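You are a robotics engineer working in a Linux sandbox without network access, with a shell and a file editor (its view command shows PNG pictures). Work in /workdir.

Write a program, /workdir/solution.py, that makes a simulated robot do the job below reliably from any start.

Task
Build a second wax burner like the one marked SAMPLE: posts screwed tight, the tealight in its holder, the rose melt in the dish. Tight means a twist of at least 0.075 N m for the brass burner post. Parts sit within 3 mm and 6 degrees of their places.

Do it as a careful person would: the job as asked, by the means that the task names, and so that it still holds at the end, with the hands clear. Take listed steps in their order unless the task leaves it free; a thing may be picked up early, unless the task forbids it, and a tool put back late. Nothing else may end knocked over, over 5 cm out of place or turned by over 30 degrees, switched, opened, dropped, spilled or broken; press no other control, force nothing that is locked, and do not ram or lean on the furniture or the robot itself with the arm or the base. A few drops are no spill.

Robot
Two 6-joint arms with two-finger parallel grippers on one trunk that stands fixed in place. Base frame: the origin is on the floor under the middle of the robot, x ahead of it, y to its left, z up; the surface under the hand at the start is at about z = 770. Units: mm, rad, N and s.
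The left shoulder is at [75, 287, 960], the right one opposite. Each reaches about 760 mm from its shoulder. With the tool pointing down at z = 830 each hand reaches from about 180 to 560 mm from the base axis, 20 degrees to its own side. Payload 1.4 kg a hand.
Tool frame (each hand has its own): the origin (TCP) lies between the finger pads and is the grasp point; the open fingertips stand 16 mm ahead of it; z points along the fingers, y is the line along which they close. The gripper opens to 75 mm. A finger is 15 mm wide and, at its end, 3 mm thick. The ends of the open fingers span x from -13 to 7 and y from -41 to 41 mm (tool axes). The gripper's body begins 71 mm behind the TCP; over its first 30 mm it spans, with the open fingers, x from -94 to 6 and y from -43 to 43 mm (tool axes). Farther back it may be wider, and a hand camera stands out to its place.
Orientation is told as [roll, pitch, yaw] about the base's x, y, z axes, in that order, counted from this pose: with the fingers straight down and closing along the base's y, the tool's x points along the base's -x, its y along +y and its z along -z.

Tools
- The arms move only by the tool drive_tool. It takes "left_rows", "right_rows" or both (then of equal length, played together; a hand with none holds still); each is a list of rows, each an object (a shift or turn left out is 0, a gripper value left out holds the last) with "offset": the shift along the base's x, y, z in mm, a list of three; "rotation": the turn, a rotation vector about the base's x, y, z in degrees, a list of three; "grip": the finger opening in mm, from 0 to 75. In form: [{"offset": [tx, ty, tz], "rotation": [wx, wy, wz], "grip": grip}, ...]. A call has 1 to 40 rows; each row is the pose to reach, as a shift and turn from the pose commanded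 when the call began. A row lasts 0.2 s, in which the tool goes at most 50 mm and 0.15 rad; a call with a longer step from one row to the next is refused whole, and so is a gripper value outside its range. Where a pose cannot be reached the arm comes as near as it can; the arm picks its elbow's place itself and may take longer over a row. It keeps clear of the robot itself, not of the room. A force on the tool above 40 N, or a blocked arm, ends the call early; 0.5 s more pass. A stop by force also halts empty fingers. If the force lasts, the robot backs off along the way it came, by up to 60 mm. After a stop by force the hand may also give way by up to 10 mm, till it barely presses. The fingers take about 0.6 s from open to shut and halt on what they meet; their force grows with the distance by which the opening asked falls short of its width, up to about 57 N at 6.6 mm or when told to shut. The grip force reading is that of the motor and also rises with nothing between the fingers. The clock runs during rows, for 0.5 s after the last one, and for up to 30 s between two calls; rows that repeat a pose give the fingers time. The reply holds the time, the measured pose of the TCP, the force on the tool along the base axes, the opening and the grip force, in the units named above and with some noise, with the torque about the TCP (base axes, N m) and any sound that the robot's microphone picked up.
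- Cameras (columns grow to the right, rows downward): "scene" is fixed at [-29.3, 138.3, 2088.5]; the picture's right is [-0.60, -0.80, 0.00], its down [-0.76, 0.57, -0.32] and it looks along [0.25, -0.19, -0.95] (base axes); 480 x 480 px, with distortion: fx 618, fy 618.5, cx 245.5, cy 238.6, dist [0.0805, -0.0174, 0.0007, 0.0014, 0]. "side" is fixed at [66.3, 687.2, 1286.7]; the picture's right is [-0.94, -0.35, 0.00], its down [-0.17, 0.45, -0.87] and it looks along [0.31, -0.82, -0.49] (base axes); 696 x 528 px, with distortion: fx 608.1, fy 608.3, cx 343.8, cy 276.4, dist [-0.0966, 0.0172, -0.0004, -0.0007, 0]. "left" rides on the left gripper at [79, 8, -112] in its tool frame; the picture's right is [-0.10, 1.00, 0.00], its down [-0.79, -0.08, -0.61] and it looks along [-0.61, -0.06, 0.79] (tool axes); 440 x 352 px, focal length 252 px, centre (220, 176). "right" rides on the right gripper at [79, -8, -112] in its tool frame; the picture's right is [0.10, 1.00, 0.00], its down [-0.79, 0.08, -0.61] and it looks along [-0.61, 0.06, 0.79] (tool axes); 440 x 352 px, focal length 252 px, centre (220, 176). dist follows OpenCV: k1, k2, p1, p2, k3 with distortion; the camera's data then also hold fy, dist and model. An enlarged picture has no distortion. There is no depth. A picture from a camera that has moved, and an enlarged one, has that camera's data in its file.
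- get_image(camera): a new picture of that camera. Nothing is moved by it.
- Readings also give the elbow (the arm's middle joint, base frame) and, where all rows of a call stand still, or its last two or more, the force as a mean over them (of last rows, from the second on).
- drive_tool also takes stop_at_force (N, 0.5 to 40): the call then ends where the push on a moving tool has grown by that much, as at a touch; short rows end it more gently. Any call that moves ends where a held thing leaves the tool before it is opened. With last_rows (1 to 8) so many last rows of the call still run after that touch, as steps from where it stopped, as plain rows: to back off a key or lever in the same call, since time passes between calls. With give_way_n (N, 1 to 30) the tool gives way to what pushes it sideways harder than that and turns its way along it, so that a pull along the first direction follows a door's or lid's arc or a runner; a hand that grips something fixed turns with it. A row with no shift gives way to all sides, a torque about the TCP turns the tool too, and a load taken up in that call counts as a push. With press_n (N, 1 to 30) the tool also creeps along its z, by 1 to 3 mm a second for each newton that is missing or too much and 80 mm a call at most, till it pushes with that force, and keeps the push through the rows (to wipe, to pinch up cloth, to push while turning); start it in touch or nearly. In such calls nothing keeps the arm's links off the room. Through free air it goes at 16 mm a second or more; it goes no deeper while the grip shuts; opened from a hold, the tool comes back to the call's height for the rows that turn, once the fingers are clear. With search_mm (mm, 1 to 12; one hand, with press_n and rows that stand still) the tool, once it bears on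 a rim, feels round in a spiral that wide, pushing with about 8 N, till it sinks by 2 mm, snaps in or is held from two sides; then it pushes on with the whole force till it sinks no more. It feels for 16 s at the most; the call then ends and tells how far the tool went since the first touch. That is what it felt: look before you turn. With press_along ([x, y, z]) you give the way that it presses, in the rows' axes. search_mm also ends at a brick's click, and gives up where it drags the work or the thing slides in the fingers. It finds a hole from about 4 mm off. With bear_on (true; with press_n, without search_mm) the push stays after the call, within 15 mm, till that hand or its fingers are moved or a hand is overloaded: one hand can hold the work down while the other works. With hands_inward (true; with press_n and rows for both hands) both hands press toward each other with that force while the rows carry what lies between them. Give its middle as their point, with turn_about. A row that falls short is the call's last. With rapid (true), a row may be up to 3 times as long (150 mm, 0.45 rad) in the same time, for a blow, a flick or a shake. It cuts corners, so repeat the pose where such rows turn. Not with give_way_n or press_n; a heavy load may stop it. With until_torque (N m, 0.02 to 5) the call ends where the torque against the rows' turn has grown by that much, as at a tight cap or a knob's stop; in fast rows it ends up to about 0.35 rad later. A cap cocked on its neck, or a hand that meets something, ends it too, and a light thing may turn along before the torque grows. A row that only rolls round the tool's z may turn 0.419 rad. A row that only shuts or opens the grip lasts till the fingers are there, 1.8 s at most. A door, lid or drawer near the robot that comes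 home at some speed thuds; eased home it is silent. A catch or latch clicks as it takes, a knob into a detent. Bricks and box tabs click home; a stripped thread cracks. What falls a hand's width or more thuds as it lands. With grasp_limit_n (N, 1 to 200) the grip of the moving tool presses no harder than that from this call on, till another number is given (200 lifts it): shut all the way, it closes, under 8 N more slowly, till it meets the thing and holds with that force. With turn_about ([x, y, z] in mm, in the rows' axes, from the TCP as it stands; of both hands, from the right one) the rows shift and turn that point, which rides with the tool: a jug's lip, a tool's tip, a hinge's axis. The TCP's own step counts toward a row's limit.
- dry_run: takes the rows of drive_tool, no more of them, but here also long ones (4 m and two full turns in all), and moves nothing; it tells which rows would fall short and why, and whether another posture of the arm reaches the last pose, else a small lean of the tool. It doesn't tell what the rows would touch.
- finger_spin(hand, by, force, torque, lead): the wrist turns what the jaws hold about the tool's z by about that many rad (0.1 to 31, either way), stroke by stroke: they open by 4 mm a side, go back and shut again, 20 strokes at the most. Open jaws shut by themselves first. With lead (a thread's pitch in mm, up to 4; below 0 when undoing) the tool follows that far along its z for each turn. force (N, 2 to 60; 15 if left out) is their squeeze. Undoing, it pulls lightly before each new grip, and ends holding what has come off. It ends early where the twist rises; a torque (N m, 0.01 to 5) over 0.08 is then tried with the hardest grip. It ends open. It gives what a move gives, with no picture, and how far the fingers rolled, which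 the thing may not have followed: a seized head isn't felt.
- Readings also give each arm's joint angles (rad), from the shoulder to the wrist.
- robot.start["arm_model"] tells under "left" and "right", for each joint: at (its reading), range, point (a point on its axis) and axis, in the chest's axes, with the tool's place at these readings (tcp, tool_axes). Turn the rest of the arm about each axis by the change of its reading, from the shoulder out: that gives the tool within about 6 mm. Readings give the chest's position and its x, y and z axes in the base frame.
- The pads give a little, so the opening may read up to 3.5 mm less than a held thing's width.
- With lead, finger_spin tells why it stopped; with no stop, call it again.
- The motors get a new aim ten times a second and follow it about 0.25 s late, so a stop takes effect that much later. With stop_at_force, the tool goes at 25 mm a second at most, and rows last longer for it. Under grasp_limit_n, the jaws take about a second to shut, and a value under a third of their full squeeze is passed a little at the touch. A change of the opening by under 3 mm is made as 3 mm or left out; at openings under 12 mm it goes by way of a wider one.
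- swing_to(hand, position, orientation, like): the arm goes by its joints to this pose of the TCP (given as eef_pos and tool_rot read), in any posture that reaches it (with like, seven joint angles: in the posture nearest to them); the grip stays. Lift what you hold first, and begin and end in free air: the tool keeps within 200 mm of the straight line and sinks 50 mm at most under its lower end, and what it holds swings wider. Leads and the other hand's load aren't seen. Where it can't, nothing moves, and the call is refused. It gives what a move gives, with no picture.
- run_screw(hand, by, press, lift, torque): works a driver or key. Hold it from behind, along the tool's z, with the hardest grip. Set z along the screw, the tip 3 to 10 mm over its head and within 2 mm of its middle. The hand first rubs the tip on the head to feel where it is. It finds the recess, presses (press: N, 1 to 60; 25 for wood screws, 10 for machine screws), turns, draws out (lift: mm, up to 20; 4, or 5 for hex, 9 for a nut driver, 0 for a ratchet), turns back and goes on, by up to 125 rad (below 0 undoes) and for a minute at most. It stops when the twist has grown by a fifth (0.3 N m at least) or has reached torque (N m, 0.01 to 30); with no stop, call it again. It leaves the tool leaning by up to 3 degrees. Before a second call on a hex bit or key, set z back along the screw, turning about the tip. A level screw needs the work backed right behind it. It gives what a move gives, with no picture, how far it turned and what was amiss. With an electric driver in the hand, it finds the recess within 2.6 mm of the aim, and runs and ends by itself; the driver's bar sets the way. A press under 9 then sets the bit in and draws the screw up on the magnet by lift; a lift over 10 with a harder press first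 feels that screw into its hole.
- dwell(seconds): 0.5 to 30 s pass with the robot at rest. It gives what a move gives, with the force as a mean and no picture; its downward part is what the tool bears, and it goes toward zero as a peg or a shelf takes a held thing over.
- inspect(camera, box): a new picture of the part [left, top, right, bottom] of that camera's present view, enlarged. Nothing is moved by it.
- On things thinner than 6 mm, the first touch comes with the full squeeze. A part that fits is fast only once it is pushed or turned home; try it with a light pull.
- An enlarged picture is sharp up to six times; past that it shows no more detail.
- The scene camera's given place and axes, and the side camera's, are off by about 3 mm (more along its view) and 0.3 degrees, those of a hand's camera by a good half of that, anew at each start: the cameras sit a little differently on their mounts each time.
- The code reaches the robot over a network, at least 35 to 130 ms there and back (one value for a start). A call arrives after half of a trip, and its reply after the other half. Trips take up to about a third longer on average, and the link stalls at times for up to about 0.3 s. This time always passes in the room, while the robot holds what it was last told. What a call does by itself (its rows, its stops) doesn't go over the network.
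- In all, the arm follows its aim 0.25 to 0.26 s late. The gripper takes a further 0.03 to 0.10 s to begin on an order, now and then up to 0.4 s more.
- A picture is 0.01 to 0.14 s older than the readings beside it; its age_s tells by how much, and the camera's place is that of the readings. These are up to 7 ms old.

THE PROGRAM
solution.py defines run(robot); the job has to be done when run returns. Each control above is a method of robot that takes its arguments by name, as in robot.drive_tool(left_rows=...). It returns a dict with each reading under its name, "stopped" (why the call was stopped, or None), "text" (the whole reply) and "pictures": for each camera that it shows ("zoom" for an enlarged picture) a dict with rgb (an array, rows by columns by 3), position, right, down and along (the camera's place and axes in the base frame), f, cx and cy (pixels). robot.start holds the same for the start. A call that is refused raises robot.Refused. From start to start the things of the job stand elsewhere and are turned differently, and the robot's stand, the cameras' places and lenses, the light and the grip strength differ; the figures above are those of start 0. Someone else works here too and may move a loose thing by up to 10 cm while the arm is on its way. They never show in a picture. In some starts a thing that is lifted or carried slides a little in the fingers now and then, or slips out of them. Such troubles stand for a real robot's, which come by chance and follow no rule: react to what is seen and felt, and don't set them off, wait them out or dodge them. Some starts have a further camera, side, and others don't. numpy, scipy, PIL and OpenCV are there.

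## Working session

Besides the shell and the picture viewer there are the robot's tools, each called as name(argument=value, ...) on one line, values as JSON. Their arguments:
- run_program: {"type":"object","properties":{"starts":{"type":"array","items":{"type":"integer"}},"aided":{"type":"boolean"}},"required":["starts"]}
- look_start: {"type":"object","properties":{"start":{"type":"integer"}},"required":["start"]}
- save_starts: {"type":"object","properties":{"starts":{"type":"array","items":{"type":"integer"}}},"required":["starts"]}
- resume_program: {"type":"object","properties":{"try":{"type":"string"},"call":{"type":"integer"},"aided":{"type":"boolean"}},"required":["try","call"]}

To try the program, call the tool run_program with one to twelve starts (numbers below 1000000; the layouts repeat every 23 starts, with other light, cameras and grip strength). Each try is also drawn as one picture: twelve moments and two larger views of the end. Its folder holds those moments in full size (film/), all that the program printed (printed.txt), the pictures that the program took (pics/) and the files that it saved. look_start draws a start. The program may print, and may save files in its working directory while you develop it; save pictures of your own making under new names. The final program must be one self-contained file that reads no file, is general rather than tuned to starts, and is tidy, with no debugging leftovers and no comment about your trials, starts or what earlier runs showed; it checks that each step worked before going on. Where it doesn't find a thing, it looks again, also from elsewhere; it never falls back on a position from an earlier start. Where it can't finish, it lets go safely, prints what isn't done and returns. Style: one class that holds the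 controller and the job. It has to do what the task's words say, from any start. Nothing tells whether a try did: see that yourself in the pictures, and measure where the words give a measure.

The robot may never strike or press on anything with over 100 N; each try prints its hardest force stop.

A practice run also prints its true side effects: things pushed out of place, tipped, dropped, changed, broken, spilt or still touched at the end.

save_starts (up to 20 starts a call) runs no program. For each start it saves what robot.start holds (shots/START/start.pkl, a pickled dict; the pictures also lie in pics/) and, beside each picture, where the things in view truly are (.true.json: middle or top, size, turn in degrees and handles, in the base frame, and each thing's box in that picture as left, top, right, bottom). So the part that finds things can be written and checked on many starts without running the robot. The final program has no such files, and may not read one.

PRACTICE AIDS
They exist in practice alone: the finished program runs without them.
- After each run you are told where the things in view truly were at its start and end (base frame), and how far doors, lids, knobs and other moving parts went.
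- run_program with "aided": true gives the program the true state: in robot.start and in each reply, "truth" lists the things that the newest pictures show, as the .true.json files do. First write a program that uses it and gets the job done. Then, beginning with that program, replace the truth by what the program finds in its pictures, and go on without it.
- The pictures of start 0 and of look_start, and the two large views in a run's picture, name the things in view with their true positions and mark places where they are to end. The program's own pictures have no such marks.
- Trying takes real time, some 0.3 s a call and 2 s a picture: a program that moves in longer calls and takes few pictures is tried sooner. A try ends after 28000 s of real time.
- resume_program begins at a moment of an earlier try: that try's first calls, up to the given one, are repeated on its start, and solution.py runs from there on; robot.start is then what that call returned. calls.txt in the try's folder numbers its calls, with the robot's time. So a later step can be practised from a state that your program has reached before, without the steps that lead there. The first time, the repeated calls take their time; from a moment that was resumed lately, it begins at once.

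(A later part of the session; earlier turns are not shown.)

```bash
cd /workdir; cat src/c_motion.py src/d_finding.py
```

```text
class BurnerBuilder:
    """The controller and the job."""

    def __init__(self, robot):
        self.robot = robot
        self.readings = dict(robot.start)
        self.parts = {name: Record(name=name, kind=name.split()[0], pose=None, carrier=None, local=None, done=False)
                      for name in ('sample', 'base', 'block', 'post 1', 'post 2', 'post 3', 'dish', 'holder', 'tealight',
                                   'rose', 'ring')}
        for number, hole in enumerate(BLOCK_HOLES, 1):
            post = self.parts[f'post {number}']
            post.carrier, post.local = self.parts['block'], hole
        self.base = self.parts['base']
        self.counter = np.array([[255, -520], [865, 520.0]])
        self.sightings, self.spots, self.lost, self.setbacks = [], [], [], []
        self.work = self.busy = None
        self.furniture = {'anything far': prism(upright(1020, 0), 2000, half=(500, 2000))}
        self.arms = []
        for name, side in SIDES.items():
            arm = Record(name=name, side=side, errors=np.zeros(11), opening=75.0, load=None, hold=None, woods=[])
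            arm.sent = self.read_pose(arm)
            arm.mount = inverse(arm.sent) @ self.camera_of(robot.start['pictures'][name])
            arm.eye = arm.mount
            self.arms.append(arm)

    # ------------------------------------------------------------ readings and motion

    @staticmethod
    def camera_of(picture):
        left, _, right = np.linalg.svd(np.array([picture['right'], picture['down'], picture['along']]).T)
        return pose(picture['position'], left @ right)

    def read_pose(self, arm):
        turn = Rotation.from_euler('xyz', self.readings[arm.name + '_tool_rot']).as_matrix()
        return pose(self.readings[arm.name + '_eef_pos'], turn @ DOWN)

    @staticmethod
    def read_angles(arm, read):
        angles = solve_arm(arm.side, read[None])[0][0]
        if np.isnan(angles).any():
            raise Trouble(f'the {arm.name} arm is at the end of its reach')
        return angles

    def true_pose(self, arm, read):
        """Where the tool is when it reads so."""
        return true_tool(arm.side, self.read_angles(arm, read), arm.errors)

    def pose_to_send(self, arm, true):
        angles = self.read_angles(arm, inverse(stand(arm.side, arm.errors)) @ true) - arm.errors[:6]
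        return tool_at(arm.side, angles - sag(angles - sag(angles)))

    def tool(self, arm):
        return self.true_pose(arm, self.read_pose(arm))

    def stance(self, arm):
        return stance_of(self.tool(arm))

    def drive(self, arm, rows, **options):
        self.busy = arm
        reply = self.robot.drive_tool(**{arm.name + '_rows': rows}, **options)
        self.readings.update(reply)
        return reply['stopped']

    def move(self, arm, stances, step=30.0, turn=6.5, in_touch=False, **options):
        """Goes through these stances; returns why it was stopped, or None.

        In free air the rows start from the measured pose, which takes out the arm's lag.
        In touch they go on from the last aim, so that the pressure stays known.
        """
        if not in_touch:
            arm.sent = self.read_pose(arm)
        path = between([stance_of(self.true_pose(arm, arm.sent)), *stances], step, turn)
        aims = [self.pose_to_send(arm, frame) for frame in frames(path)]
        for first in range(0, len(aims), 40):
            rows = [{'offset': (aim[:3, 3] - arm.sent[:3, 3]).tolist(),
                     'rotation': Rotation.from_matrix(aim[:3, :3] @ arm.sent[:3, :3].T).as_rotvec(degrees=True).tolist()}
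                    for aim in aims[first:first + 40]]
            stopped = self.drive(arm, rows, **options)
            if stopped:
                arm.sent = self.read_pose(arm)
                return stopped
            arm.sent = aims[first + len(rows) - 1]
        return None

    def go(self, arm, stances, **options):
        stopped = self.move(arm, stances, **options)
        if stopped:
            raise Trouble(f'the {arm.name} arm was stopped: {stopped}')

    def settle(self, arm, goal, within=0.5, tries=12, step=8.0):
        """Goes to a nearby stance and corrects until the readings agree with it; gives what the tool or its load is off."""
        point, strain = arm.hold[:3, 3] if arm.load else np.zeros(3), np.zeros(3)
        for _ in range(tries):
            way = np.linalg.norm((goal - self.stance(arm))[:3])
            self.go(arm, [goal], step=min(step, way / 3.5 + 0.01), turn=3)
            miss = carry(self.tool(arm), point) - carry(frames(goal), point)
            if np.linalg.norm(miss * [1, 1, 0.5]) < within and np.linalg.norm((self.stance(arm) - goal)[3:]) < 2 * within:
                break
            strain += miss
            if np.linalg.norm(strain) > 24:
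                raise Trouble(f'the {arm.name} hand is held up by something')
        return miss

    def set_grip(self, arm, opening, force=200):
        self.drive(arm, [{'grip': opening}], grasp_limit_n=force)
        arm.opening = self.readings[arm.name + '_opening']

    # ------------------------------------------------------------ keeping clear

    def obstacles(self, skip=()):
        known = {part.name: self.bulk(part) for part in self.parts.values() if part.pose is not None}
        if len(known) + sum(bool(arm.load) for arm in self.arms) < len(self.parts):
            known['anything unseen'] = [prism(upright(0, 0), TABLE + 130, half=(2000, 2000))]
        known.update({name: [one] for name, one in self.furniture.items()})
        return [one for name, prisms in known.items() if name not in skip for one in prisms]

    @staticmethod
    def bulk(part):
        """The obstacles that stand for a part."""
        model, frame, foot = SHAPES[part.kind], part.pose, part.pose[2, 3]
        if part.kind in FOOTPRINTS:
            return [prism(frame, foot + model.height, half=FOOTPRINTS[part.kind])]
        if lean_of(frame) > 5:
            axis = carry(frame, np.linspace((0, 0, 0), (0, 0, model.height), 2 + int(model.height / model.radius / 2)))
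            return [prism(pose(point), point[2] + model.radius * np.hypot(*frame[:2, 2]), model.radius) for point in axis]
        if part.kind == 'base':
            return [prism(frame, foot + 19.5, 64)] + [prism(frame @ upright(x, y), foot + STUD_TOP, 3) for x, y in STUDS]
        if part.kind == 'post':
            return [prism(frame, foot + 85, 7.5), prism(frame, foot + model.height, 3)]
        return [prism(frame, foot + model.height, model.radius)]

    def clearance(self, arm, stances, opening, skip=(), load=None):
        """How far the arm, and a load given as (kind, pose in the tool), stay from all things; below 0: not possible."""
        stances = np.asarray(stances, float)
        tools = frames(stances.reshape(-1, 6))
        shoulder = stand(arm.side, arm.errors)
        angles, links = solve_arm(arm.side, inverse(shoulder) @ tools)
        links[..., :3] = carry(shoulder, links[..., :3])
        read = angles - arm.errors[:6]
        play = 150 * np.c_[read - JOINT_LOW, JOINT_HIGH - read, angles[:, 2] - JOINT_LOW[2]].min(1)
        able = play > -15
        balls = hand_balls(opening)
        size = len(balls)
        if load:
            model = SHAPES[load[0]]
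            skin = [model.radius * unit(angle) + [0, 0, z] for angle in range(0, 360, int(np.clip(700 / model.radius, 10, 90)))
                    for z in np.linspace(0, model.height, 2 + int(model.height) // 30)]
            balls = np.vstack([balls, np.c_[carry(load[1], skin), np.zeros(len(skin))]])
        tools = tools[able]
        hand = np.tile(balls, (len(tools), 1, 1))
        hand[..., :3] = balls[:, :3] @ tools[:, :3, :3].transpose(0, 2, 1) + tools[:, None, :3, 3]
        result = np.full(len(able), -99.0)
        room = np.minimum(play[able], distances(np.concatenate([hand, links[able]], 1), self.obstacles(skip)))
        result[able] = np.minimum(room, 6 * ((hand[:, :size, 2] - balls[:size, 3]).min(1) - TABLE))
        return result.reshape(stances.shape[:-1])

    def route(self, arm, start, goal, opening, load=None):
        """The shortest way between two stances, by way of at most two raised or drawn-back ones; None if there is none."""
        def room(stances):
            return self.clearance(arm, stances, opening, (), load)

        def length(one, other):
            way = other - one
            return np.linalg.norm(way * [1, 1, 1.5, 1, 1, 1]) + np.linalg.norm(way[:2]) * max(0, TABLE + 75 - min(one[2], other[2])) / 40

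        def stations(end):
            inward = np.array([60, 300 * arm.side, end[2]]) - end[:3]
            ways = [unit(180), -unit(end[3]), inward / np.linalg.norm(inward)]
            spots = np.unique([shifted(end, way * back + [0, 0, rise]) for way in ways for back in (0, 50, 110, 180, 250)
                               for rise in (0, 12, 35, 70, 115, 160)], axis=0)
            homes = [[x, y * arm.side, 970, -25 * arm.side, *(end[4:] if load else (20, 0))] for x in (290, 350) for y in (30, 200)]
            spots = np.vstack([spots, homes])
            return spots[room(spots) >= need - 0.01]

        def roomy(stances, margin):
            """Which stances keep a margin; near the ends a smaller one will do."""
            ramps = ends - 1 + 0.2 * np.linalg.norm(stances[:, None] - [start, goal], axis=2)
            return room(stances) >= ramps.min(1).clip(None, margin)

        def is_free(one, other):
            key = (*one, *other)
            if key not in known:
                known[key] = roomy(between([one, other], 9, 4), margin).all()
            return known[key]

        ends = room([start, goal])
        if ends[1] < 0:
            return None
        if load and np.linalg.norm((goal - start)[:2]) > 60:
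            way = self.low_way(start, goal, load, lambda stances: roomy(stances, 19))
            if way is not None and roomy(between([start, *way], 9, 4), 12).all():
                return way
        for margin in (14, 5, 1.5):
            known, need = {}, min(margin, *ends)
            pairs = sorted(product(stations(start), stations(goal)),
                           key=lambda pair: length(start, pair[0]) + length(*pair) + length(pair[1], goal))
            for one, other in pairs:
                if is_free(start, one) and is_free(other, goal) and is_free(one, other):
                    return [one, other, goal]
        return None

    def low_way(self, start, goal, load, roomy):
        """A way that keeps a load low and over the bare counter as far as it can, where a fall does it the least harm."""
        way, spacing = goal - start, 22.0
        low, high = np.minimum(way[:3], 0) / spacing - [5, 5, 0], np.maximum(way[:3], 0) / spacing + [5, 5, 4]
        shifts = spacing * box(*map(np.arange, low.round(), high.round() + 1))
        near, far = np.linalg.norm(shifts, axis=1), np.linalg.norm(shifts - way[:3], axis=1)
        stances = start + np.c_[shifts, np.outer(near / (near + far), way[3:])]
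        feet = (frames(stances) @ load[1])[:, :3, 3]
        shadows = np.c_[feet[:, :2], np.tile([TABLE, SHAPES[load[0]].radius + 10], (len(feet), 1))][:, None]
        over = distances(shadows, self.obstacles(self.furniture)) < 0
        costs = 1 + (feet[:, 2] - TABLE) / 40 + 5 * over + 8 * (feet[:, 0] < self.counter[0, 0] + 50)
        numbers = cheapest_way(shifts, np.where(roomy(stances), costs, np.inf), np.argmin(near), np.argmin(far), spacing)
        if numbers is None:
            return None
        path = np.array([start, *stances[numbers[1:-1]], goal])
        return [*(path[:-2] + 2 * path[1:-1] + path[2:]) / 4, goal]

    def travel(self, arm, goal, opening=None):
        """Takes a hand to a stance by a free way, with the other one out of the way."""
        for other in self.arms:
            if other is not arm:
                self.park(other)
        if opening and opening < arm.opening - 3:
            self.set_grip(arm, opening)
        self.follow(arm, goal)
        if opening and opening > arm.opening + 3:
            self.set_grip(arm, opening)

    def follow(self, arm, goal):
        load = arm.load and (arm.load.kind, arm.hold)
        way = self.route(arm, self.stance(arm), goal, arm.opening, load)
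        if way is None:
            raise Trouble(f'the {arm.name} arm has no free way')
        self.go(arm, way, step=18 if arm.load else 30)

    def withdraw(self, arm):
        """Lifts a hand above all that may stand on the counter."""
        stance = self.stance(arm)
        if stance[2] < 950:
            goals = np.array([[stance[0] - back, stance[1], 975, *stance[3:]] for back in range(0, 251, 50)]
                             + [[320, stance[1], 975, 0, 20, 0], [320, 200 * arm.side, 975, 0, 20, 0]])
            self.follow(arm, goals[np.argmax(self.clearance(arm, goals, arm.opening) > 15)])

    def park(self, arm):
        rest = np.array([270, 400 * arm.side, 980, 0, 15, 0.0])
        if np.linalg.norm(self.stance(arm) - rest) > 50:
            self.follow(arm, rest)

    # ------------------------------------------------------------ looking

    def snap(self, arm, point=None, radius=0.0):
        """A view from a hand's camera: the whole picture, or one enlarged round a point."""
        if point is None:
            picture = self.robot.get_image(camera=arm.name)['pictures'][arm.name]
        else:
            whole = self.robot.start['pictures'][arm.name]
            size = np.array(whole['rgb'].shape[1::-1])
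            local = carry(inverse(self.tool(arm) @ arm.eye), point)
            depth = max(local[2], 30)
            half = size * np.clip(radius * whole['f'] / depth * np.linalg.norm(local) / depth / size[1], 1 / 10, 1 / 2)
            middle = np.clip([whole['cx'], whole['cy']] + whole['f'] * local[:2] / depth, half, size - half)
            box = np.r_[middle - half, middle + half].round().astype(int).tolist()
            picture = self.robot.inspect(camera=arm.name, box=box)['pictures']['zoom']
        read = self.camera_of(picture) @ inverse(arm.mount)
        tool = self.true_pose(arm, read)
        view = make_view(picture, tool @ arm.eye, tool, arm.opening)
        if len(arm.woods) < 15:
            arm.woods.append(wood_tone(view))
        view.arm, view.read, view.tool, view.wood = arm, read, tool, np.median(arm.woods, 0)
        return view

    @staticmethod
    def aimed(arm, point, distance, heading, tilt, bank=0.0):
        """The stance from which a hand's camera sees a point at that distance, clear of the fingers."""
        stance = np.array([0, 0, 0, heading, tilt, bank], float)
        sight = arm.eye[:3, 3] + distance * np.array([-np.sin(0.33), 0, np.cos(0.33)])
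        return shifted(stance, point - carry(frames(stance), sight))

    def viewpoint(self, part, arm=None, tilt=20, unlike=None):
        """An arm, by preference the given one, and its stance for a near look at a part, across a given ray if any."""
        model = self.looks_of(part)
        point, ideal = carry(part.pose, (0, 0, model.height / 2)), 170 + model.radius
< truncated lines 285-369 >
...e[1, 2], frame[0, 2]))
        if part.kind == 'post' and abs(lean - 90) < 4 and middle[2] < TABLE + model.radius + 3:
            lean, middle[2] = 90, TABLE + model.radius
        return lying(*middle, yaw, lean) @ pose((0, 0, -model.height / 2))

    @staticmethod
    def is_askew(part):
        """Whether a loose part leans, lies on its side, or lies on something."""
        return part.pose is not None and not part.carrier and (lean_of(part.pose) > 5 or part.pose[2, 3] > TABLE + 3.5)

    def spread_of(self, part):
        if self.is_askew(part):
            return 2, 2, 2, 1.5, 1.5, 2 if part.kind == 'ring' else 0.01
        return 4, 4, 1.5 if part.carrier or part.kind == 'base' else 0.5, 0.3, 0.3, {'base': 2, 'ring': 2, 'block': 6}.get(part.kind, 0.01)

    def recognise(self, view, part, guesses, reach, spread=None):
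        """A part's fit in a view, within reach of the guessed poses; None if it does not show there."""
        seen = examine(view, self.looks_of(part), guesses, grid(reach, reach, 3 + reach / 80),
                       spread or self.spread_of(part), self.covers(view, part), self.marks_of(part))
        return seen if seen and seen.score > 0.42 else None

    def close_up(self, arm, part, frame, margin):
        model = self.looks_of(part)
        return self.snap(arm, carry(frame, (0, 0, model.height / 2)), np.hypot(model.radius, model.height / 2) + margin)

    def locate(self, arm, part, guesses=None, spread=None):
        """Measures a part's place anew from where the hand is, looking wider if it has been moved; gives the view or None."""
        guess = self.resting(part) if part.carrier or self.is_askew(part) else levelled(part.pose, TABLE)
        view = self.close_up(arm, part, guess, 35 if guesses else 12)
        seen = self.recognise(view, part, guesses or [guess], 9, spread)
        if not seen or seen.match < 0.7:
            fits = [fit(view, self.looks_of(part), one, spread or self.spread_of(part), self.covers(view, part), 4)
                    for one in guesses or [guess]]
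            seen = max([one for one in fits if one.match > 0.62 and one.shown > 0.2] + [seen] * bool(seen),
                       key=lambda one: one.match, default=None)
        if not seen and not (part.carrier or guesses or self.is_askew(part)):
            turned = [guess @ upright(0, 0, 0, wrap(turn)) for turn in self.turns_of(part)]
            wide = self.recognise(self.snap(arm), part, turned, 120)
            view = wide and self.close_up(arm, part, wide.pose, 12)
            seen = wide and self.recognise(view, part, [wide.pose], 9)
        if not seen:
            return None
        turn = yaw_of(inverse(guess) @ seen.pose)
        self.note(part, seen.pose @ upright(0, 0, 0, wrap(turn, self.symmetry(part)) - turn))
        return view

    def keep_sight(self, arm, part, *hints):
        """Like locate, but a part that does not show counts as lost."""
        view = self.locate(arm, part, *hints)
        if view is None:
            self.lost.append(part)
            raise Trouble(f'the {part.name} is not where it was')
        return view

    def visit(self, part, *wishes):
        """Takes a hand to look at a part from near by; gives its arm."""
        arm, stance = self.viewpoint(part, *wishes)
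        self.travel(arm, stance, None if arm.load else 75)
        return arm

    def lookouts(self, cells):
        """Stances from which to survey the counter, each with its arm and the cells that it shows."""
        result = []
        for arm in [arm for arm in self.arms if not arm.load]:
            stances = box((250, 310, 370, 430), arm.side * np.arange(-80, 430, 100), (960, 1020, 1080))
            stances = np.array([[*place, heading, tilt, 0] for place in stances for heading in (-45, 0, 45) for tilt in (0, 15, 30, 42)])
            view = make_view(self.robot.start['pictures'][arm.name], arm.eye, np.eye(4), 75)
            for stance in stances[self.clearance(arm, stances, 75) > 25]:
                local = carry(inverse(frames(stance)), cells[:, None] + circle(50, 0, 5))
                shown = (sample(view.free, project(view, local)) > 0.5).all(1)
                result.append((arm, stance, shown * np.clip(2.5 - np.linalg.norm(local[:, 0], axis=1) / 220, 0, 1)))
        return result

    def search(self, parts, around=(450, 0), spread=None, fallen=False):
        """Looks over the counter from ever new places until these parts are found; fallen ones may lie anyhow."""
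        for arm in self.arms:
            self.withdraw(arm)
        for part in parts:
            self.note(part, None)
        middle, half = self.counter.mean(0), np.ptp(self.counter, axis=0) / 2
        cells = grid(*half - 25, 30) + [*middle, TABLE + 15]
        worth = 0.15 + np.exp(-np.sum((cells[:, :2] - around) ** 2, 1) / 200 ** 2)
        lookouts = self.lookouts(cells)
        last = self.arms[0]
        for _ in range(18):
            missing = [part for part in parts if part.pose is None]
            if not missing or not lookouts:
                break
            last, stance, shown = lookouts.pop(np.argmax([worth @ shown * (1 if arm is last else 0.75) for arm, _, shown in lookouts]))
            self.travel(last, stance, 75)
            worth *= 1 - 0.9 * shown
            view = self.snap(last)
            for part in missing:
                if part.kind != 'post':
                    self.spot(view, part, spread, 0.62 if fallen else 0)
                if fallen and part.pose is None:
                    self.spot_fallen(view, part)
            for part in missing:
                if part.pose is not None and not spread and not self.is_askew(part) and not self.locate(self.visit(part, last), part):
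                    self.note(part, None)
        missing = [part.name for part in parts if part.pose is None]
        if missing:
            raise Trouble('not found: ' + ', '.join(missing))

    def look_alikes(self, part):
        """The other known things that share a part's tone."""
        return [(SHAPES[other.kind], other.pose) for other in self.parts.values() if other.pose is not None and other is not part
                and (other.kind == 'sample' or SHAPES[other.kind].paint[0][0] == SHAPES[part.kind].paint[0][0])]

    def counter_shifts(self, view, step):
        """A grid over as much of the counter as a view shows."""
        shifts = grid(*np.ptp(self.counter, axis=0) / 2, step) + [*self.counter.mean(0), 0]
        return shifts[sample(view.free, project(view, shifts + [0, 0, TABLE + 15])) > 0.5]

    def spot(self, view, part, spread, least):
        """Takes a closer look at the places in a survey picture where a part may stand."""
        turns = self.turns_of(part)
        shifts = self.counter_shifts(view, 4 if len(turns) == 1 else 8)
        known = [one for other in self.parts.values() if other.pose is not None for one in self.bulk(other)]
        shifts = shifts[distances(np.c_[shifts + [0, 0, TABLE], np.zeros(len(shifts))][:, None], known) > 8]
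        if not len(shifts):
            return
        guesses = [upright(0, 0, yaw=turn) for turn in turns]
        for guess in likely_poses(without(view, self.look_alikes(part)), self.looks_of(part), guesses, shifts, count=2):
            seen = self.recognise(self.close_up(view.arm, part, guess, 25), part, [guess], 20, spread)
            if seen and seen.shown > 0.55 and seen.score > least:
                self.note(part, levelled(seen.pose, TABLE))
                return

    def spot_fallen(self, view, part):
        """Looks in a survey picture for a part that may lie anyhow, and measures it with a second view from another side."""
        model, alikes, shifts = SHAPES[part.kind], self.look_alikes(part), self.counter_shifts(view, 5)
        if part.kind == 'post':
            guesses = [lying(0, 0, TABLE + 12, yaw) @ pose((0, 0, -48)) for yaw in range(0, 360, 15)] + [upright(0, 0, TABLE + 12)]
        else:
            guesses = [upright(0, 0, TABLE + height) for height in (0, 20, 60, 115)]
            guesses += [pose((0, 0, TABLE + model.radius / 4), 0.25 * unit(way)) for way in range(0, 360, 45)]
        found = likely_poses(without(view, alikes), model, guesses, shifts, count=1) if len(shifts) else []
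        if not found:
            return
        first, part.pose = self.close_up(view.arm, part, found[0], 25), found[0]
        ray = carry(found[0], (0, 0, model.height / 2)) - view.camera[:3, 3]
        try:
            arm = self.visit(part, view.arm, 20, ray / np.linalg.norm(ray))
            depths = np.outer(np.arange(TABLE - 15, TABLE + 140, 2) - found[0][2, 3], ray / ray[2])
            found = likely_poses(without(self.snap(arm), alikes), model, found, depths, count=1)
            if found:
                sights = [(one, self.covers(one, part)) for one in (first, self.close_up(arm, part, found[0], 25))]
                found = place_freely(sights, model, carry(found[0], (0, 0, model.height / 2)), 50 if part.kind == 'ring' else 180)
            if not found:
                self.withdraw(arm)
        finally:
            part.pose = None
        if found:
            self.note(part, found[0])

    # ------------------------------------------------------------ getting to know the arms and the place

    def find_camera_mount(self, arm):
        """Corrects a hand camera's place by where it sees its own fingers."""
        for tilt in (None, 25, 10):
            if tilt:
                self.travel(arm, np.array([330, 200 * arm.side, 960, 0, tilt, 0]))
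            view = self.snap(arm)
            view.free[2:-2, 2:-2] = 1
            seen = fit(view, SHAPES['fingers'], view.tool, (3, 3, 3, 0.1, 0.1, 0.1), reach=3.5)
            if seen.match > 0.75:
                arm.eye = inverse(seen.pose) @ view.camera
                return
        raise Trouble(f'the {arm.name} camera does not show its fingers')

    def calibrate(self, count, spread):
        """Works out both arms' errors from views of the base; tells whether the views agree."""
        sightings = []
        for arm in self.arms:
            for stance in self.varied_views(arm, self.base.pose[:3, 3] + [0, 0, 15], count):
                self.travel(arm, stance, 75)
                view = self.close_up(arm, self.base, self.base.pose, 10 + 2 * spread[0])
                sightings.append(Record(view=view, spot=len(self.spots),
                                        seen=self.recognise(view, self.base, [self.base.pose], 4 * spread[0], spread)))
        before = [arm.errors for arm in self.arms], list(self.spots)
        self.spots.append(self.base.pose)
        self.adjust(self.sightings + sightings)
        for sighting in sightings:
            view = sighting.view
            view.camera = self.true_pose(view.arm, view.read) @ view.arm.eye
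            view.inward = inverse(view.camera)
            seen = fit(view, self.looks_of(self.base), self.spots[-1], (3, 3, 3, 1, 1, 2), self.covers(view, self.base), 2)
            sighting.seen = seen if seen.match > 0.55 and seen.shown > 0.6 else None
        if all(sum(bool(one.seen) for one in sightings if one.view.arm is arm) >= 0.7 * count for arm in self.arms):
            self.sightings += sightings
            self.adjust(self.sightings)
            self.note(self.base, self.spots[-1])
            return True
        for arm, errors in zip(self.arms, before[0]):
            arm.errors = errors
        self.spots = before[1]
        return False

    def adjust(self, sightings):
        """Fits the arms' errors and the base's places to the sightings.

        An arm pointing down reads its fingertips' place well in the middle of its range, and their height all round.
        """
        usual = np.r_[np.radians([0.4, 0.5, 0.7, 2.5, 2.5, 2.5]), 12, 10, 6, np.radians([0.4, 1.0])]
        noise = np.diag(np.r_[0.6, 0.6, 0.4, np.radians([0.1, 0.1, 1.0])] ** 2)
        terms = [(int(one.view.arm is self.arms[1]), one.spot, self.read_angles(one.view.arm, one.view.read),
                  one.view.arm.eye @ one.view.inward @ one.seen.pose, np.linalg.cholesky(np.linalg.inv(one.seen.doubt + noise)).T)
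                 for one in sightings if one.seen]
        anchors = [(which, frames([x, y * arm.side, 880, 0, 0, 0]), np.array([level, level, 1.0]))
                   for which, arm in enumerate(self.arms) for x, y, level in ((430, 280, 1.2), (330, 100, 4), (280, 400, 4))]
        anchors = [(which, self.read_angles(self.arms[which], tool), tool[:3, 3], doubt) for which, tool, doubt in anchors]

        def unpack(values):
            return values[:22].reshape(2, 11) * usual, [upright(x, y, TABLE, yaw) for x, y, yaw in values[22:].reshape(-1, 3)]

        def misfit(values):
            errors, spots = unpack(values)
            result = [values[:22]]
            for which, angles, place, doubt in anchors:
                result.append((true_tool(self.arms[which].side, angles, errors[which])[:3, 3] - place) / doubt)
            for which, spot, angles, seen, weights in terms:
                miss = inverse(spots[spot]) @ true_tool(self.arms[which].side, angles, errors[which]) @ seen
                result.append(weights @ np.r_[miss[:3, 3], -miss[1, 2], miss[0, 2], np.radians(wrap(yaw_of(miss), 120))])
            return np.concatenate(result)

        start = np.concatenate([arm.errors / usual for arm in self.arms] + [[*spot[:2, 3], yaw_of(spot)] for spot in self.spots])
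        errors, self.spots = unpack(least_squares(misfit, start, loss='soft_l1', f_scale=1.5, ftol=1e-4).x)
        for arm, values in zip(self.arms, errors):
            arm.errors = values

    def learn_arms(self):
        rough = (12, 12, 12, 4, 4, 2)
        for arm in self.arms:
            self.find_camera_mount(arm)
        self.search([self.base], spread=rough)
        if not self.calibrate(9, rough):
            raise Trouble('the views of the base do not agree')

    def find_things(self):
        if self.parts['sample'].pose is None:
            self.search([self.parts['sample']], (650, -230))
        self.lay_out()
        self.search([part for part in self.parts.values() if part.pose is None and not part.carrier])

    def lay_out(self):
        """Notes the furniture, which stands in a fixed way round the sample."""
        x, y = self.parts['sample'].pose[:2, 3]
        self.counter = np.array([[x - 377, y - 290], [x + 83, y + 640]])
        self.furniture = {
            'counter': prism(upright(x, y), TABLE - 0.5, half=(2000, 2000), bottom=-1000),
            'back wall': prism(upright(x + 575, y), 2000, half=(500, 2000)),
            'shelf': prism(upright(x + 398, y), 2000, half=(500, 2000), bottom=TABLE + 311),
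            'side panel': prism(upright(x + 360, y + 660), 2000, half=(500, 30)),
            'jug': prism(upright(x - 218, y - 353), TABLE + 125, 75),
            'things beyond the jug': prism(upright(x, y - 680), TABLE + 300, half=(400, 250))}
```

```bash
cd /workdir; cat src/e_planning.py
```

```text
    # ------------------------------------------------------------ planning

    @staticmethod
    def hold_of(kind, tilt, height, side=0, toppled=False):
        """A part's pose in the tool's frame when the hand takes it upright at heading 0."""
        tool = frames([0, 0, 0, 0, tilt, 0])
        if kind == 'post':
            pinch = (-2, 0, 13) if toppled else (0, 0, 2)
        else:
            pinch = (0, 0, 9) if toppled else (min(4, 0.15 * tilt), 0, 15)
        tool[:3, 3] = [0, 43.7 * side, height] - tool[:3, :3] @ pinch
        return inverse(tool)

    def holds(self, kind, far=False, toppled=False):
        """The ways to hold a part, and a small cost for each."""
        heights, tilts = HANDLING[kind].heights, LYING_TILTS if toppled else HANDLING[kind].tilts + FAR_TILTS * far
        choices = list(product(tilts, heights, (1, -1) if kind == 'ring' else (0,)))
        return (np.array([self.hold_of(kind, *choice, toppled) for choice in choices]),
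                np.array([0.6 * tilts.index(tilt) + heights.index(height) for tilt, height, _ in choices]))

    @staticmethod
    def stances_at(frame, turns, holds):
        """The hand's stances at a part's pose, for each hold and each turn about the part's axis."""
        tools = frame @ np.array([upright(0, 0, 0, turn) for turn in turns]) @ np.linalg.inv(holds)[:, None]
        return np.array([[stance_of(tool) for tool in row] for row in tools])

    def least_room(self, arm, stances, shifts, opening, skip, slack=0):
        """For each stance the least clearance over some shifts of it, counted up to ROOMY."""
        room = np.full(stances.shape[:-1], ROOMY)
        for shift in shifts:
            able = room >= CRAMPED
            if able.any():
                moved = stances + np.concatenate([np.broadcast_to(shift, (*room.shape, 3)), np.zeros((*room.shape, 3))], -1)
                room[able] = np.minimum(room[able], self.clearance(arm, moved[able], opening, skip) + slack)
        return room

    def merit(self, arm, stances, room):
        """How good stances are: roomy, facing away from the shoulder, level, and unlike those that have led to trouble."""
        ahead = np.degrees(np.arctan2(stances[..., 1] - 300 * arm.side, stances[..., 0] - 60))
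        merits = np.where(room >= CRAMPED, room - np.abs(wrap(stances[..., 3] - ahead)) / 40 - np.abs(stances[..., 5]) / 8, -np.inf)
        for stance in [stance for one, stance in self.setbacks if one is arm]:
            merits = merits - 8 * np.exp(-np.sum(((stances - stance) / [80, 80, 150, 35, 15, 30]) ** 2, -1))
        return merits

    def outlook(self, arm, stances, point):
        """A merit for how much of the base the hand's camera shows, with no other post in the way of a point."""
        cameras = frames(stances) @ arm.eye
        local = (carry(self.base.pose, circle(64, 20)) - cameras[..., None, :3, 3]) @ cameras[..., :3, :3]
        merits = 10 * np.all(np.abs(local[..., :2]) < [0.85, 0.68] * local[..., 2:], -1).mean(-1)
        posts = [self.bulk(part)[0] for part in self.riders(self.base) if part.kind == 'post' and gap(part.pose, pose(point)) > 20]
        if posts:
            eyes = cameras[..., :3, 3].reshape(-1, 3)
            lines = np.concatenate([np.linspace(eyes, point + [0, 0, rise], 14, axis=1) for rise in (0, 40)], 1)
            merits += distances(np.dstack([lines, 0 * lines[..., 0]]), posts).clip(0, 14).reshape(merits.shape) - 14
        return merits - 10

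    def names_under(self, thing):
        return [thing.carrier.name, *self.names_under(thing.carrier)] if thing.carrier else []

    def approaches(self, arm, stances, opening, part):
        """For each grasping stance, the merit of the best way to it, and that way as the shift to its start."""
        skip = {'counter', part.name, *self.names_under(part)}
        there = self.least_room(arm, stances, [(0, 0, 0), (0, 0, LIFT.get(part.kind, 16))], opening, skip)
        able = there >= CRAMPED
        merits, ways = np.full(there.shape, -np.inf), np.zeros((*there.shape, 3))
        for cost, (back, rise) in enumerate(((0, 48), (0, 80), (35, 38), (60, 60), (60, 14), (105, 14))):
            way = [0, 0, rise] - back * unit(stances[able][:, 3])
            room = np.minimum(self.least_room(arm, stances[able], [way / 3, way * 2 / 3], opening, skip),
                              self.least_room(arm, stances[able], [way], opening, {'counter'}))
            merit = self.merit(arm, stances[able], np.minimum(room, there[able])) - 0.7 * cost
            ways[able] = np.where((merit > merits[able])[:, None], way, ways[able])
            merits[able] = np.maximum(merit, merits[able])
        return merits, ways

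    def descents(self, arm, part, seat, turns, holds, slack=0):
        """For each hold and turn, the merit of the straight way down to where a part is let go."""
        stances, skip = self.stances_at(self.place_of(seat), turns, holds), {'counter', part.name, *self.names_under(seat)}
        rises = np.linspace([self.drop_height(part.kind, hold, seat) for hold in holds], self.stages(part.kind, seat)[0], 5)
        room = self.least_room(arm, stances, rises[..., None, None] * [0, 0, 1], HANDLING[part.kind].width + RELEASE, skip, slack)
        merits = self.merit(arm, stances, room)
        if 'base' in skip and part.kind in ('post', 'tealight'):
            merits += self.outlook(arm, shifted(stances, (0, 0, 25)), self.place_of(seat)[:3, 3])
        return merits

    def turn_to_put(self, arm, seat):
        """The best turn at which to put a held part in a seat; None if it cannot be put there as it is held."""
        kind = arm.load.kind
        if seat.carrier and 180 - lean_of(arm.hold) > max(HANDLING[kind].tilts) + 6:
            return None
        turns = TURNS[::12] if kind == 'ring' and seat.carrier else np.arange(0, 360, 5)
        merits = self.descents(arm, arm.load, seat, turns, arm.hold[None], 2)[0]
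        return turns[np.argmax(merits)] if np.isfinite(merits.max()) else None

    @staticmethod
    def drop_height(kind, hold, seat):
        """How far above its seat a held part has to stay so that the fingertips touch nothing."""
        tips = carry(inverse(hold), [(6, 0, 16), (-6, 0, 16)])[:, 2].min()
        return max(0, HANDLING[kind].surround + 1 - tips) if seat.carrier else 0

    @staticmethod
    def stages(kind, seat):
        return HANDLING[kind].stages if seat.carrier else (30, 8)

    @staticmethod
    def place_of(seat):
        """A seat is a pose on a carrier, or on the counter if it has none."""
        return seat.carrier.pose @ seat.local if seat.carrier else seat.local

    def plan_transfer(self, part, seat, start=None):
        """The best arm, hold, turn and approach with which to take a part and put it in its seat; None if there is none."""
        own, best = part.pose, None
        start = self.resting(part) if start is None else start
        if lean_of(start) > 50 and seat.carrier:
            return None
        holds, costs = self.holds(part.kind, not seat.carrier, lean_of(start) > 50)
        costs += [20 * self.drop_height(part.kind, hold, part) for hold in holds]
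        part.pose, picks = start, self.stances_at(start, TURNS, holds)
        for arm in self.arms:
            put = self.descents(arm, part, seat, TURNS, holds)
            if part.kind == 'ring' and seat.carrier:
                put = np.tile(put.reshape(len(holds), 3, -1).max(1), 3)
            else:
                put = put.max(1, keepdims=True)
            if np.isfinite(put.max()):
                pick, ways = self.approaches(arm, picks, HANDLING[part.kind].opening, part)
                merits = pick + put - costs[:, None]
                hold, turn = np.unravel_index(np.argmax(merits), merits.shape)
                if merits[hold, turn] > (best.merit if best else -np.inf):
                    best = Record(arm=arm, hold=holds[hold], turn=TURNS[turn], way=ways[hold, turn], merit=merits[hold, turn])
        part.pose = own
        return best

    def free_seats(self, part, near, toppled=False):
        """Seats on the bare counter, away from all things and from the base's way; the nearest to some poses first."""
        model = SHAPES[part.kind]
        radius = max(model.radius, toppled * model.height / 2)
        low, high = self.counter[0] + radius + 25, self.counter[1] - [190, 120]
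        spots = grid(*(high - low) / 2 - 10, 20) + [*(low + high) / 2, TABLE + 5]
        way = [prism(pose(place), TABLE + 100, 90) for place in np.linspace(self.base.pose[:3, 3], self.work[:3, 3], 9)]
        spots = spots[distances(np.c_[spots, np.full(len(spots), radius)][:, None], self.obstacles({'counter', part.name}) + way) > 45]
        chosen = []
        for spot in sorted(spots, key=lambda spot: sum(np.sum((spot - frame[:3, 3]) ** 2) for frame in near)):
            if all(np.linalg.norm(spot - other) > 45 for other in chosen):
                chosen.append(spot)
        if toppled:
            places = [lying(x, y, TABLE + model.radius, yaw) @ pose((0, 0, -model.height / 2))
                      for x, y, _ in chosen[:8] for yaw in (90, -90, 45, -45)]
        else:
            places = [upright(x, y) for x, y, _ in chosen[:14]]
        return [Record(carrier=None, local=place) for place in places]

    def plan_stop(self, part, near, onward=None):
        """A seat on the counter to which a part can be taken, and from which it can be taken on to another seat, if any.

        A toppled part that cannot be stood up as it lies is first laid down another way round.
        """
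        seats = self.free_seats(part, near)
        for seat in seats:
            if self.plan_transfer(part, seat) and (onward is None or self.plan_transfer(part, onward, seat.local)):
                return seat
        for seat in self.free_seats(part, near, True) if seats and lean_of(part.pose) > 50 else ():
            if self.plan_transfer(part, seat) and any(self.plan_transfer(part, other, seat.local) for other in seats[:3]):
                return seat
        raise Trouble(f'there is no free spot for the {part.name}')

    def blockers(self, spot):
        """The things that are too near to a spot for working on the base there, or that lie on its way to it."""
        way = np.linspace(self.base.pose[:3, 3], spot, 12) + [0, 0, 5]
        balls = np.c_[way, np.r_[50, np.full(10, 70), 100]][None]
        return [part for part in self.parts.values() if part is not self.base and part.carrier is None
                and part.pose is not None and distances(balls, self.bulk(part))[0] < 0]

    def choose_work_spot(self):
        """A place for the base where a hand can go straight down between the posts, whichever way they stand."""
        spots = grid(80, 240, 20) + [self.counter[0, 0] + 160, 20, TABLE]
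        spots = np.vstack([spots, [*self.base.pose[:2, 3], TABLE]])
        skip = set(self.parts) - {'sample'} | {'counter'}

        def room(arm, tilt, rises):
            stances = np.array([[[*spot, heading, tilt, 0] for heading in range(-180, 180, 20)] for spot in spots])
            return self.least_room(arm, stances, [(0, 0, rise) for rise in rises], 45, skip).clip(0)

        straight = np.max([room(arm, 3, (45, 100, 160)) for arm in self.arms], 0).reshape(-1, 3, 6).max(1).min(1)
        slanted = np.min([room(arm, 25, (40, 110, 190)).max(1) for arm in self.arms], 0)
        apart = np.linalg.norm(spots[:, None] - spots, axis=2)
        nearby = np.exp(-(apart / 30) ** 2)
        costs = (10 * (ROOMY - straight) + nearby @ (ROOMY - straight) * 20 / nearby.sum(1) + 3 * (ROOMY - slanted)
                 + 0.15 * apart[-1] + 15 * (apart[-1] > 0))
        for number, spot in enumerate(spots):
            costs[number] += sum(400 if part.kind in FOOTPRINTS else 25 for part in self.blockers(spot))
            costs[number] += sum(max(0, 150 - gap(pose(spot), post.pose)) for post in self.riders(self.parts['block']))
        return upright(*spots[np.argmin(costs), :2])

    def plan_drag(self, shift):
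        """The best grasp of a stud by which to pull the base along a shift."""
        holds, costs = self.holds('stud')
        best = Record(merit=-np.inf)
        for arm, (x, y) in product(self.arms, STUDS):
            local = upright(x, y, SEATS['post'][1])
            stances = self.stances_at(self.base.pose @ local, TURNS, holds)
            merits, ways = self.approaches(arm, stances, HANDLING['stud'].opening, self.base)
            room = self.least_room(arm, stances, [shift / 3, shift * 2 / 3, shift, shift + [0, 0, 30]], 20, {'counter', 'base'})
            leading = self.base.pose[:2, :2] @ (x, y) @ shift[:2] / np.linalg.norm(shift) / 46
            merits += self.merit(arm, stances, room) - costs[:, None] + 20 * leading
            hold, turn = np.unravel_index(np.argmax(merits), merits.shape)
            if merits[hold, turn] > best.merit:
                best = Record(arm=arm, hold=holds[hold] @ inverse(local @ upright(0, 0, 0, TURNS[turn])), turn=0,
                              way=ways[hold, turn], merit=merits[hold, turn])
        if not np.isfinite(best.merit):
            raise Trouble('no hand can draw the base forward')
        return best

    def plan_strokes(self, post):
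        """The arm, hold and approach that allow the longest clockwise stroke round a post."""
        holds = np.array([self.hold_of('post', tilt, 74) for tilt in (12, 22, 2, 32, 42)])
        stances = self.stances_at(self.resting(post), TURNS, holds)
        best = Record(merit=-np.inf)
        for arm in self.arms:
            starts, ways = self.approaches(arm, stances, HANDLING['post'].opening, post)
            room = self.least_room(arm, stances, [(0, 0, 0), (0, 0, 30)], HANDLING['post'].opening, {post.name, 'base'})
            starts += self.outlook(arm, stances, post.pose[:3, 3])
            for steps in range(4, 15):
                swept = np.array([np.roll(self.merit(arm, stances, room), step, 1) for step in range(steps + 1)])
                merits = starts / 2 + swept.min(0) + 0.9 * steps - np.arange(len(holds))[:, None]
                hold, turn = np.unravel_index(np.argmax(merits), merits.shape)
                if merits[hold, turn] > best.merit:
                    best = Record(arm=arm, hold=holds[hold], turn=TURNS[turn], way=ways[hold, turn], stroke=10 * steps,
                                  merit=merits[hold, turn])
        if not np.isfinite(best.merit):
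            raise Trouble(f'no hand can turn {post.name}')
        return best
```

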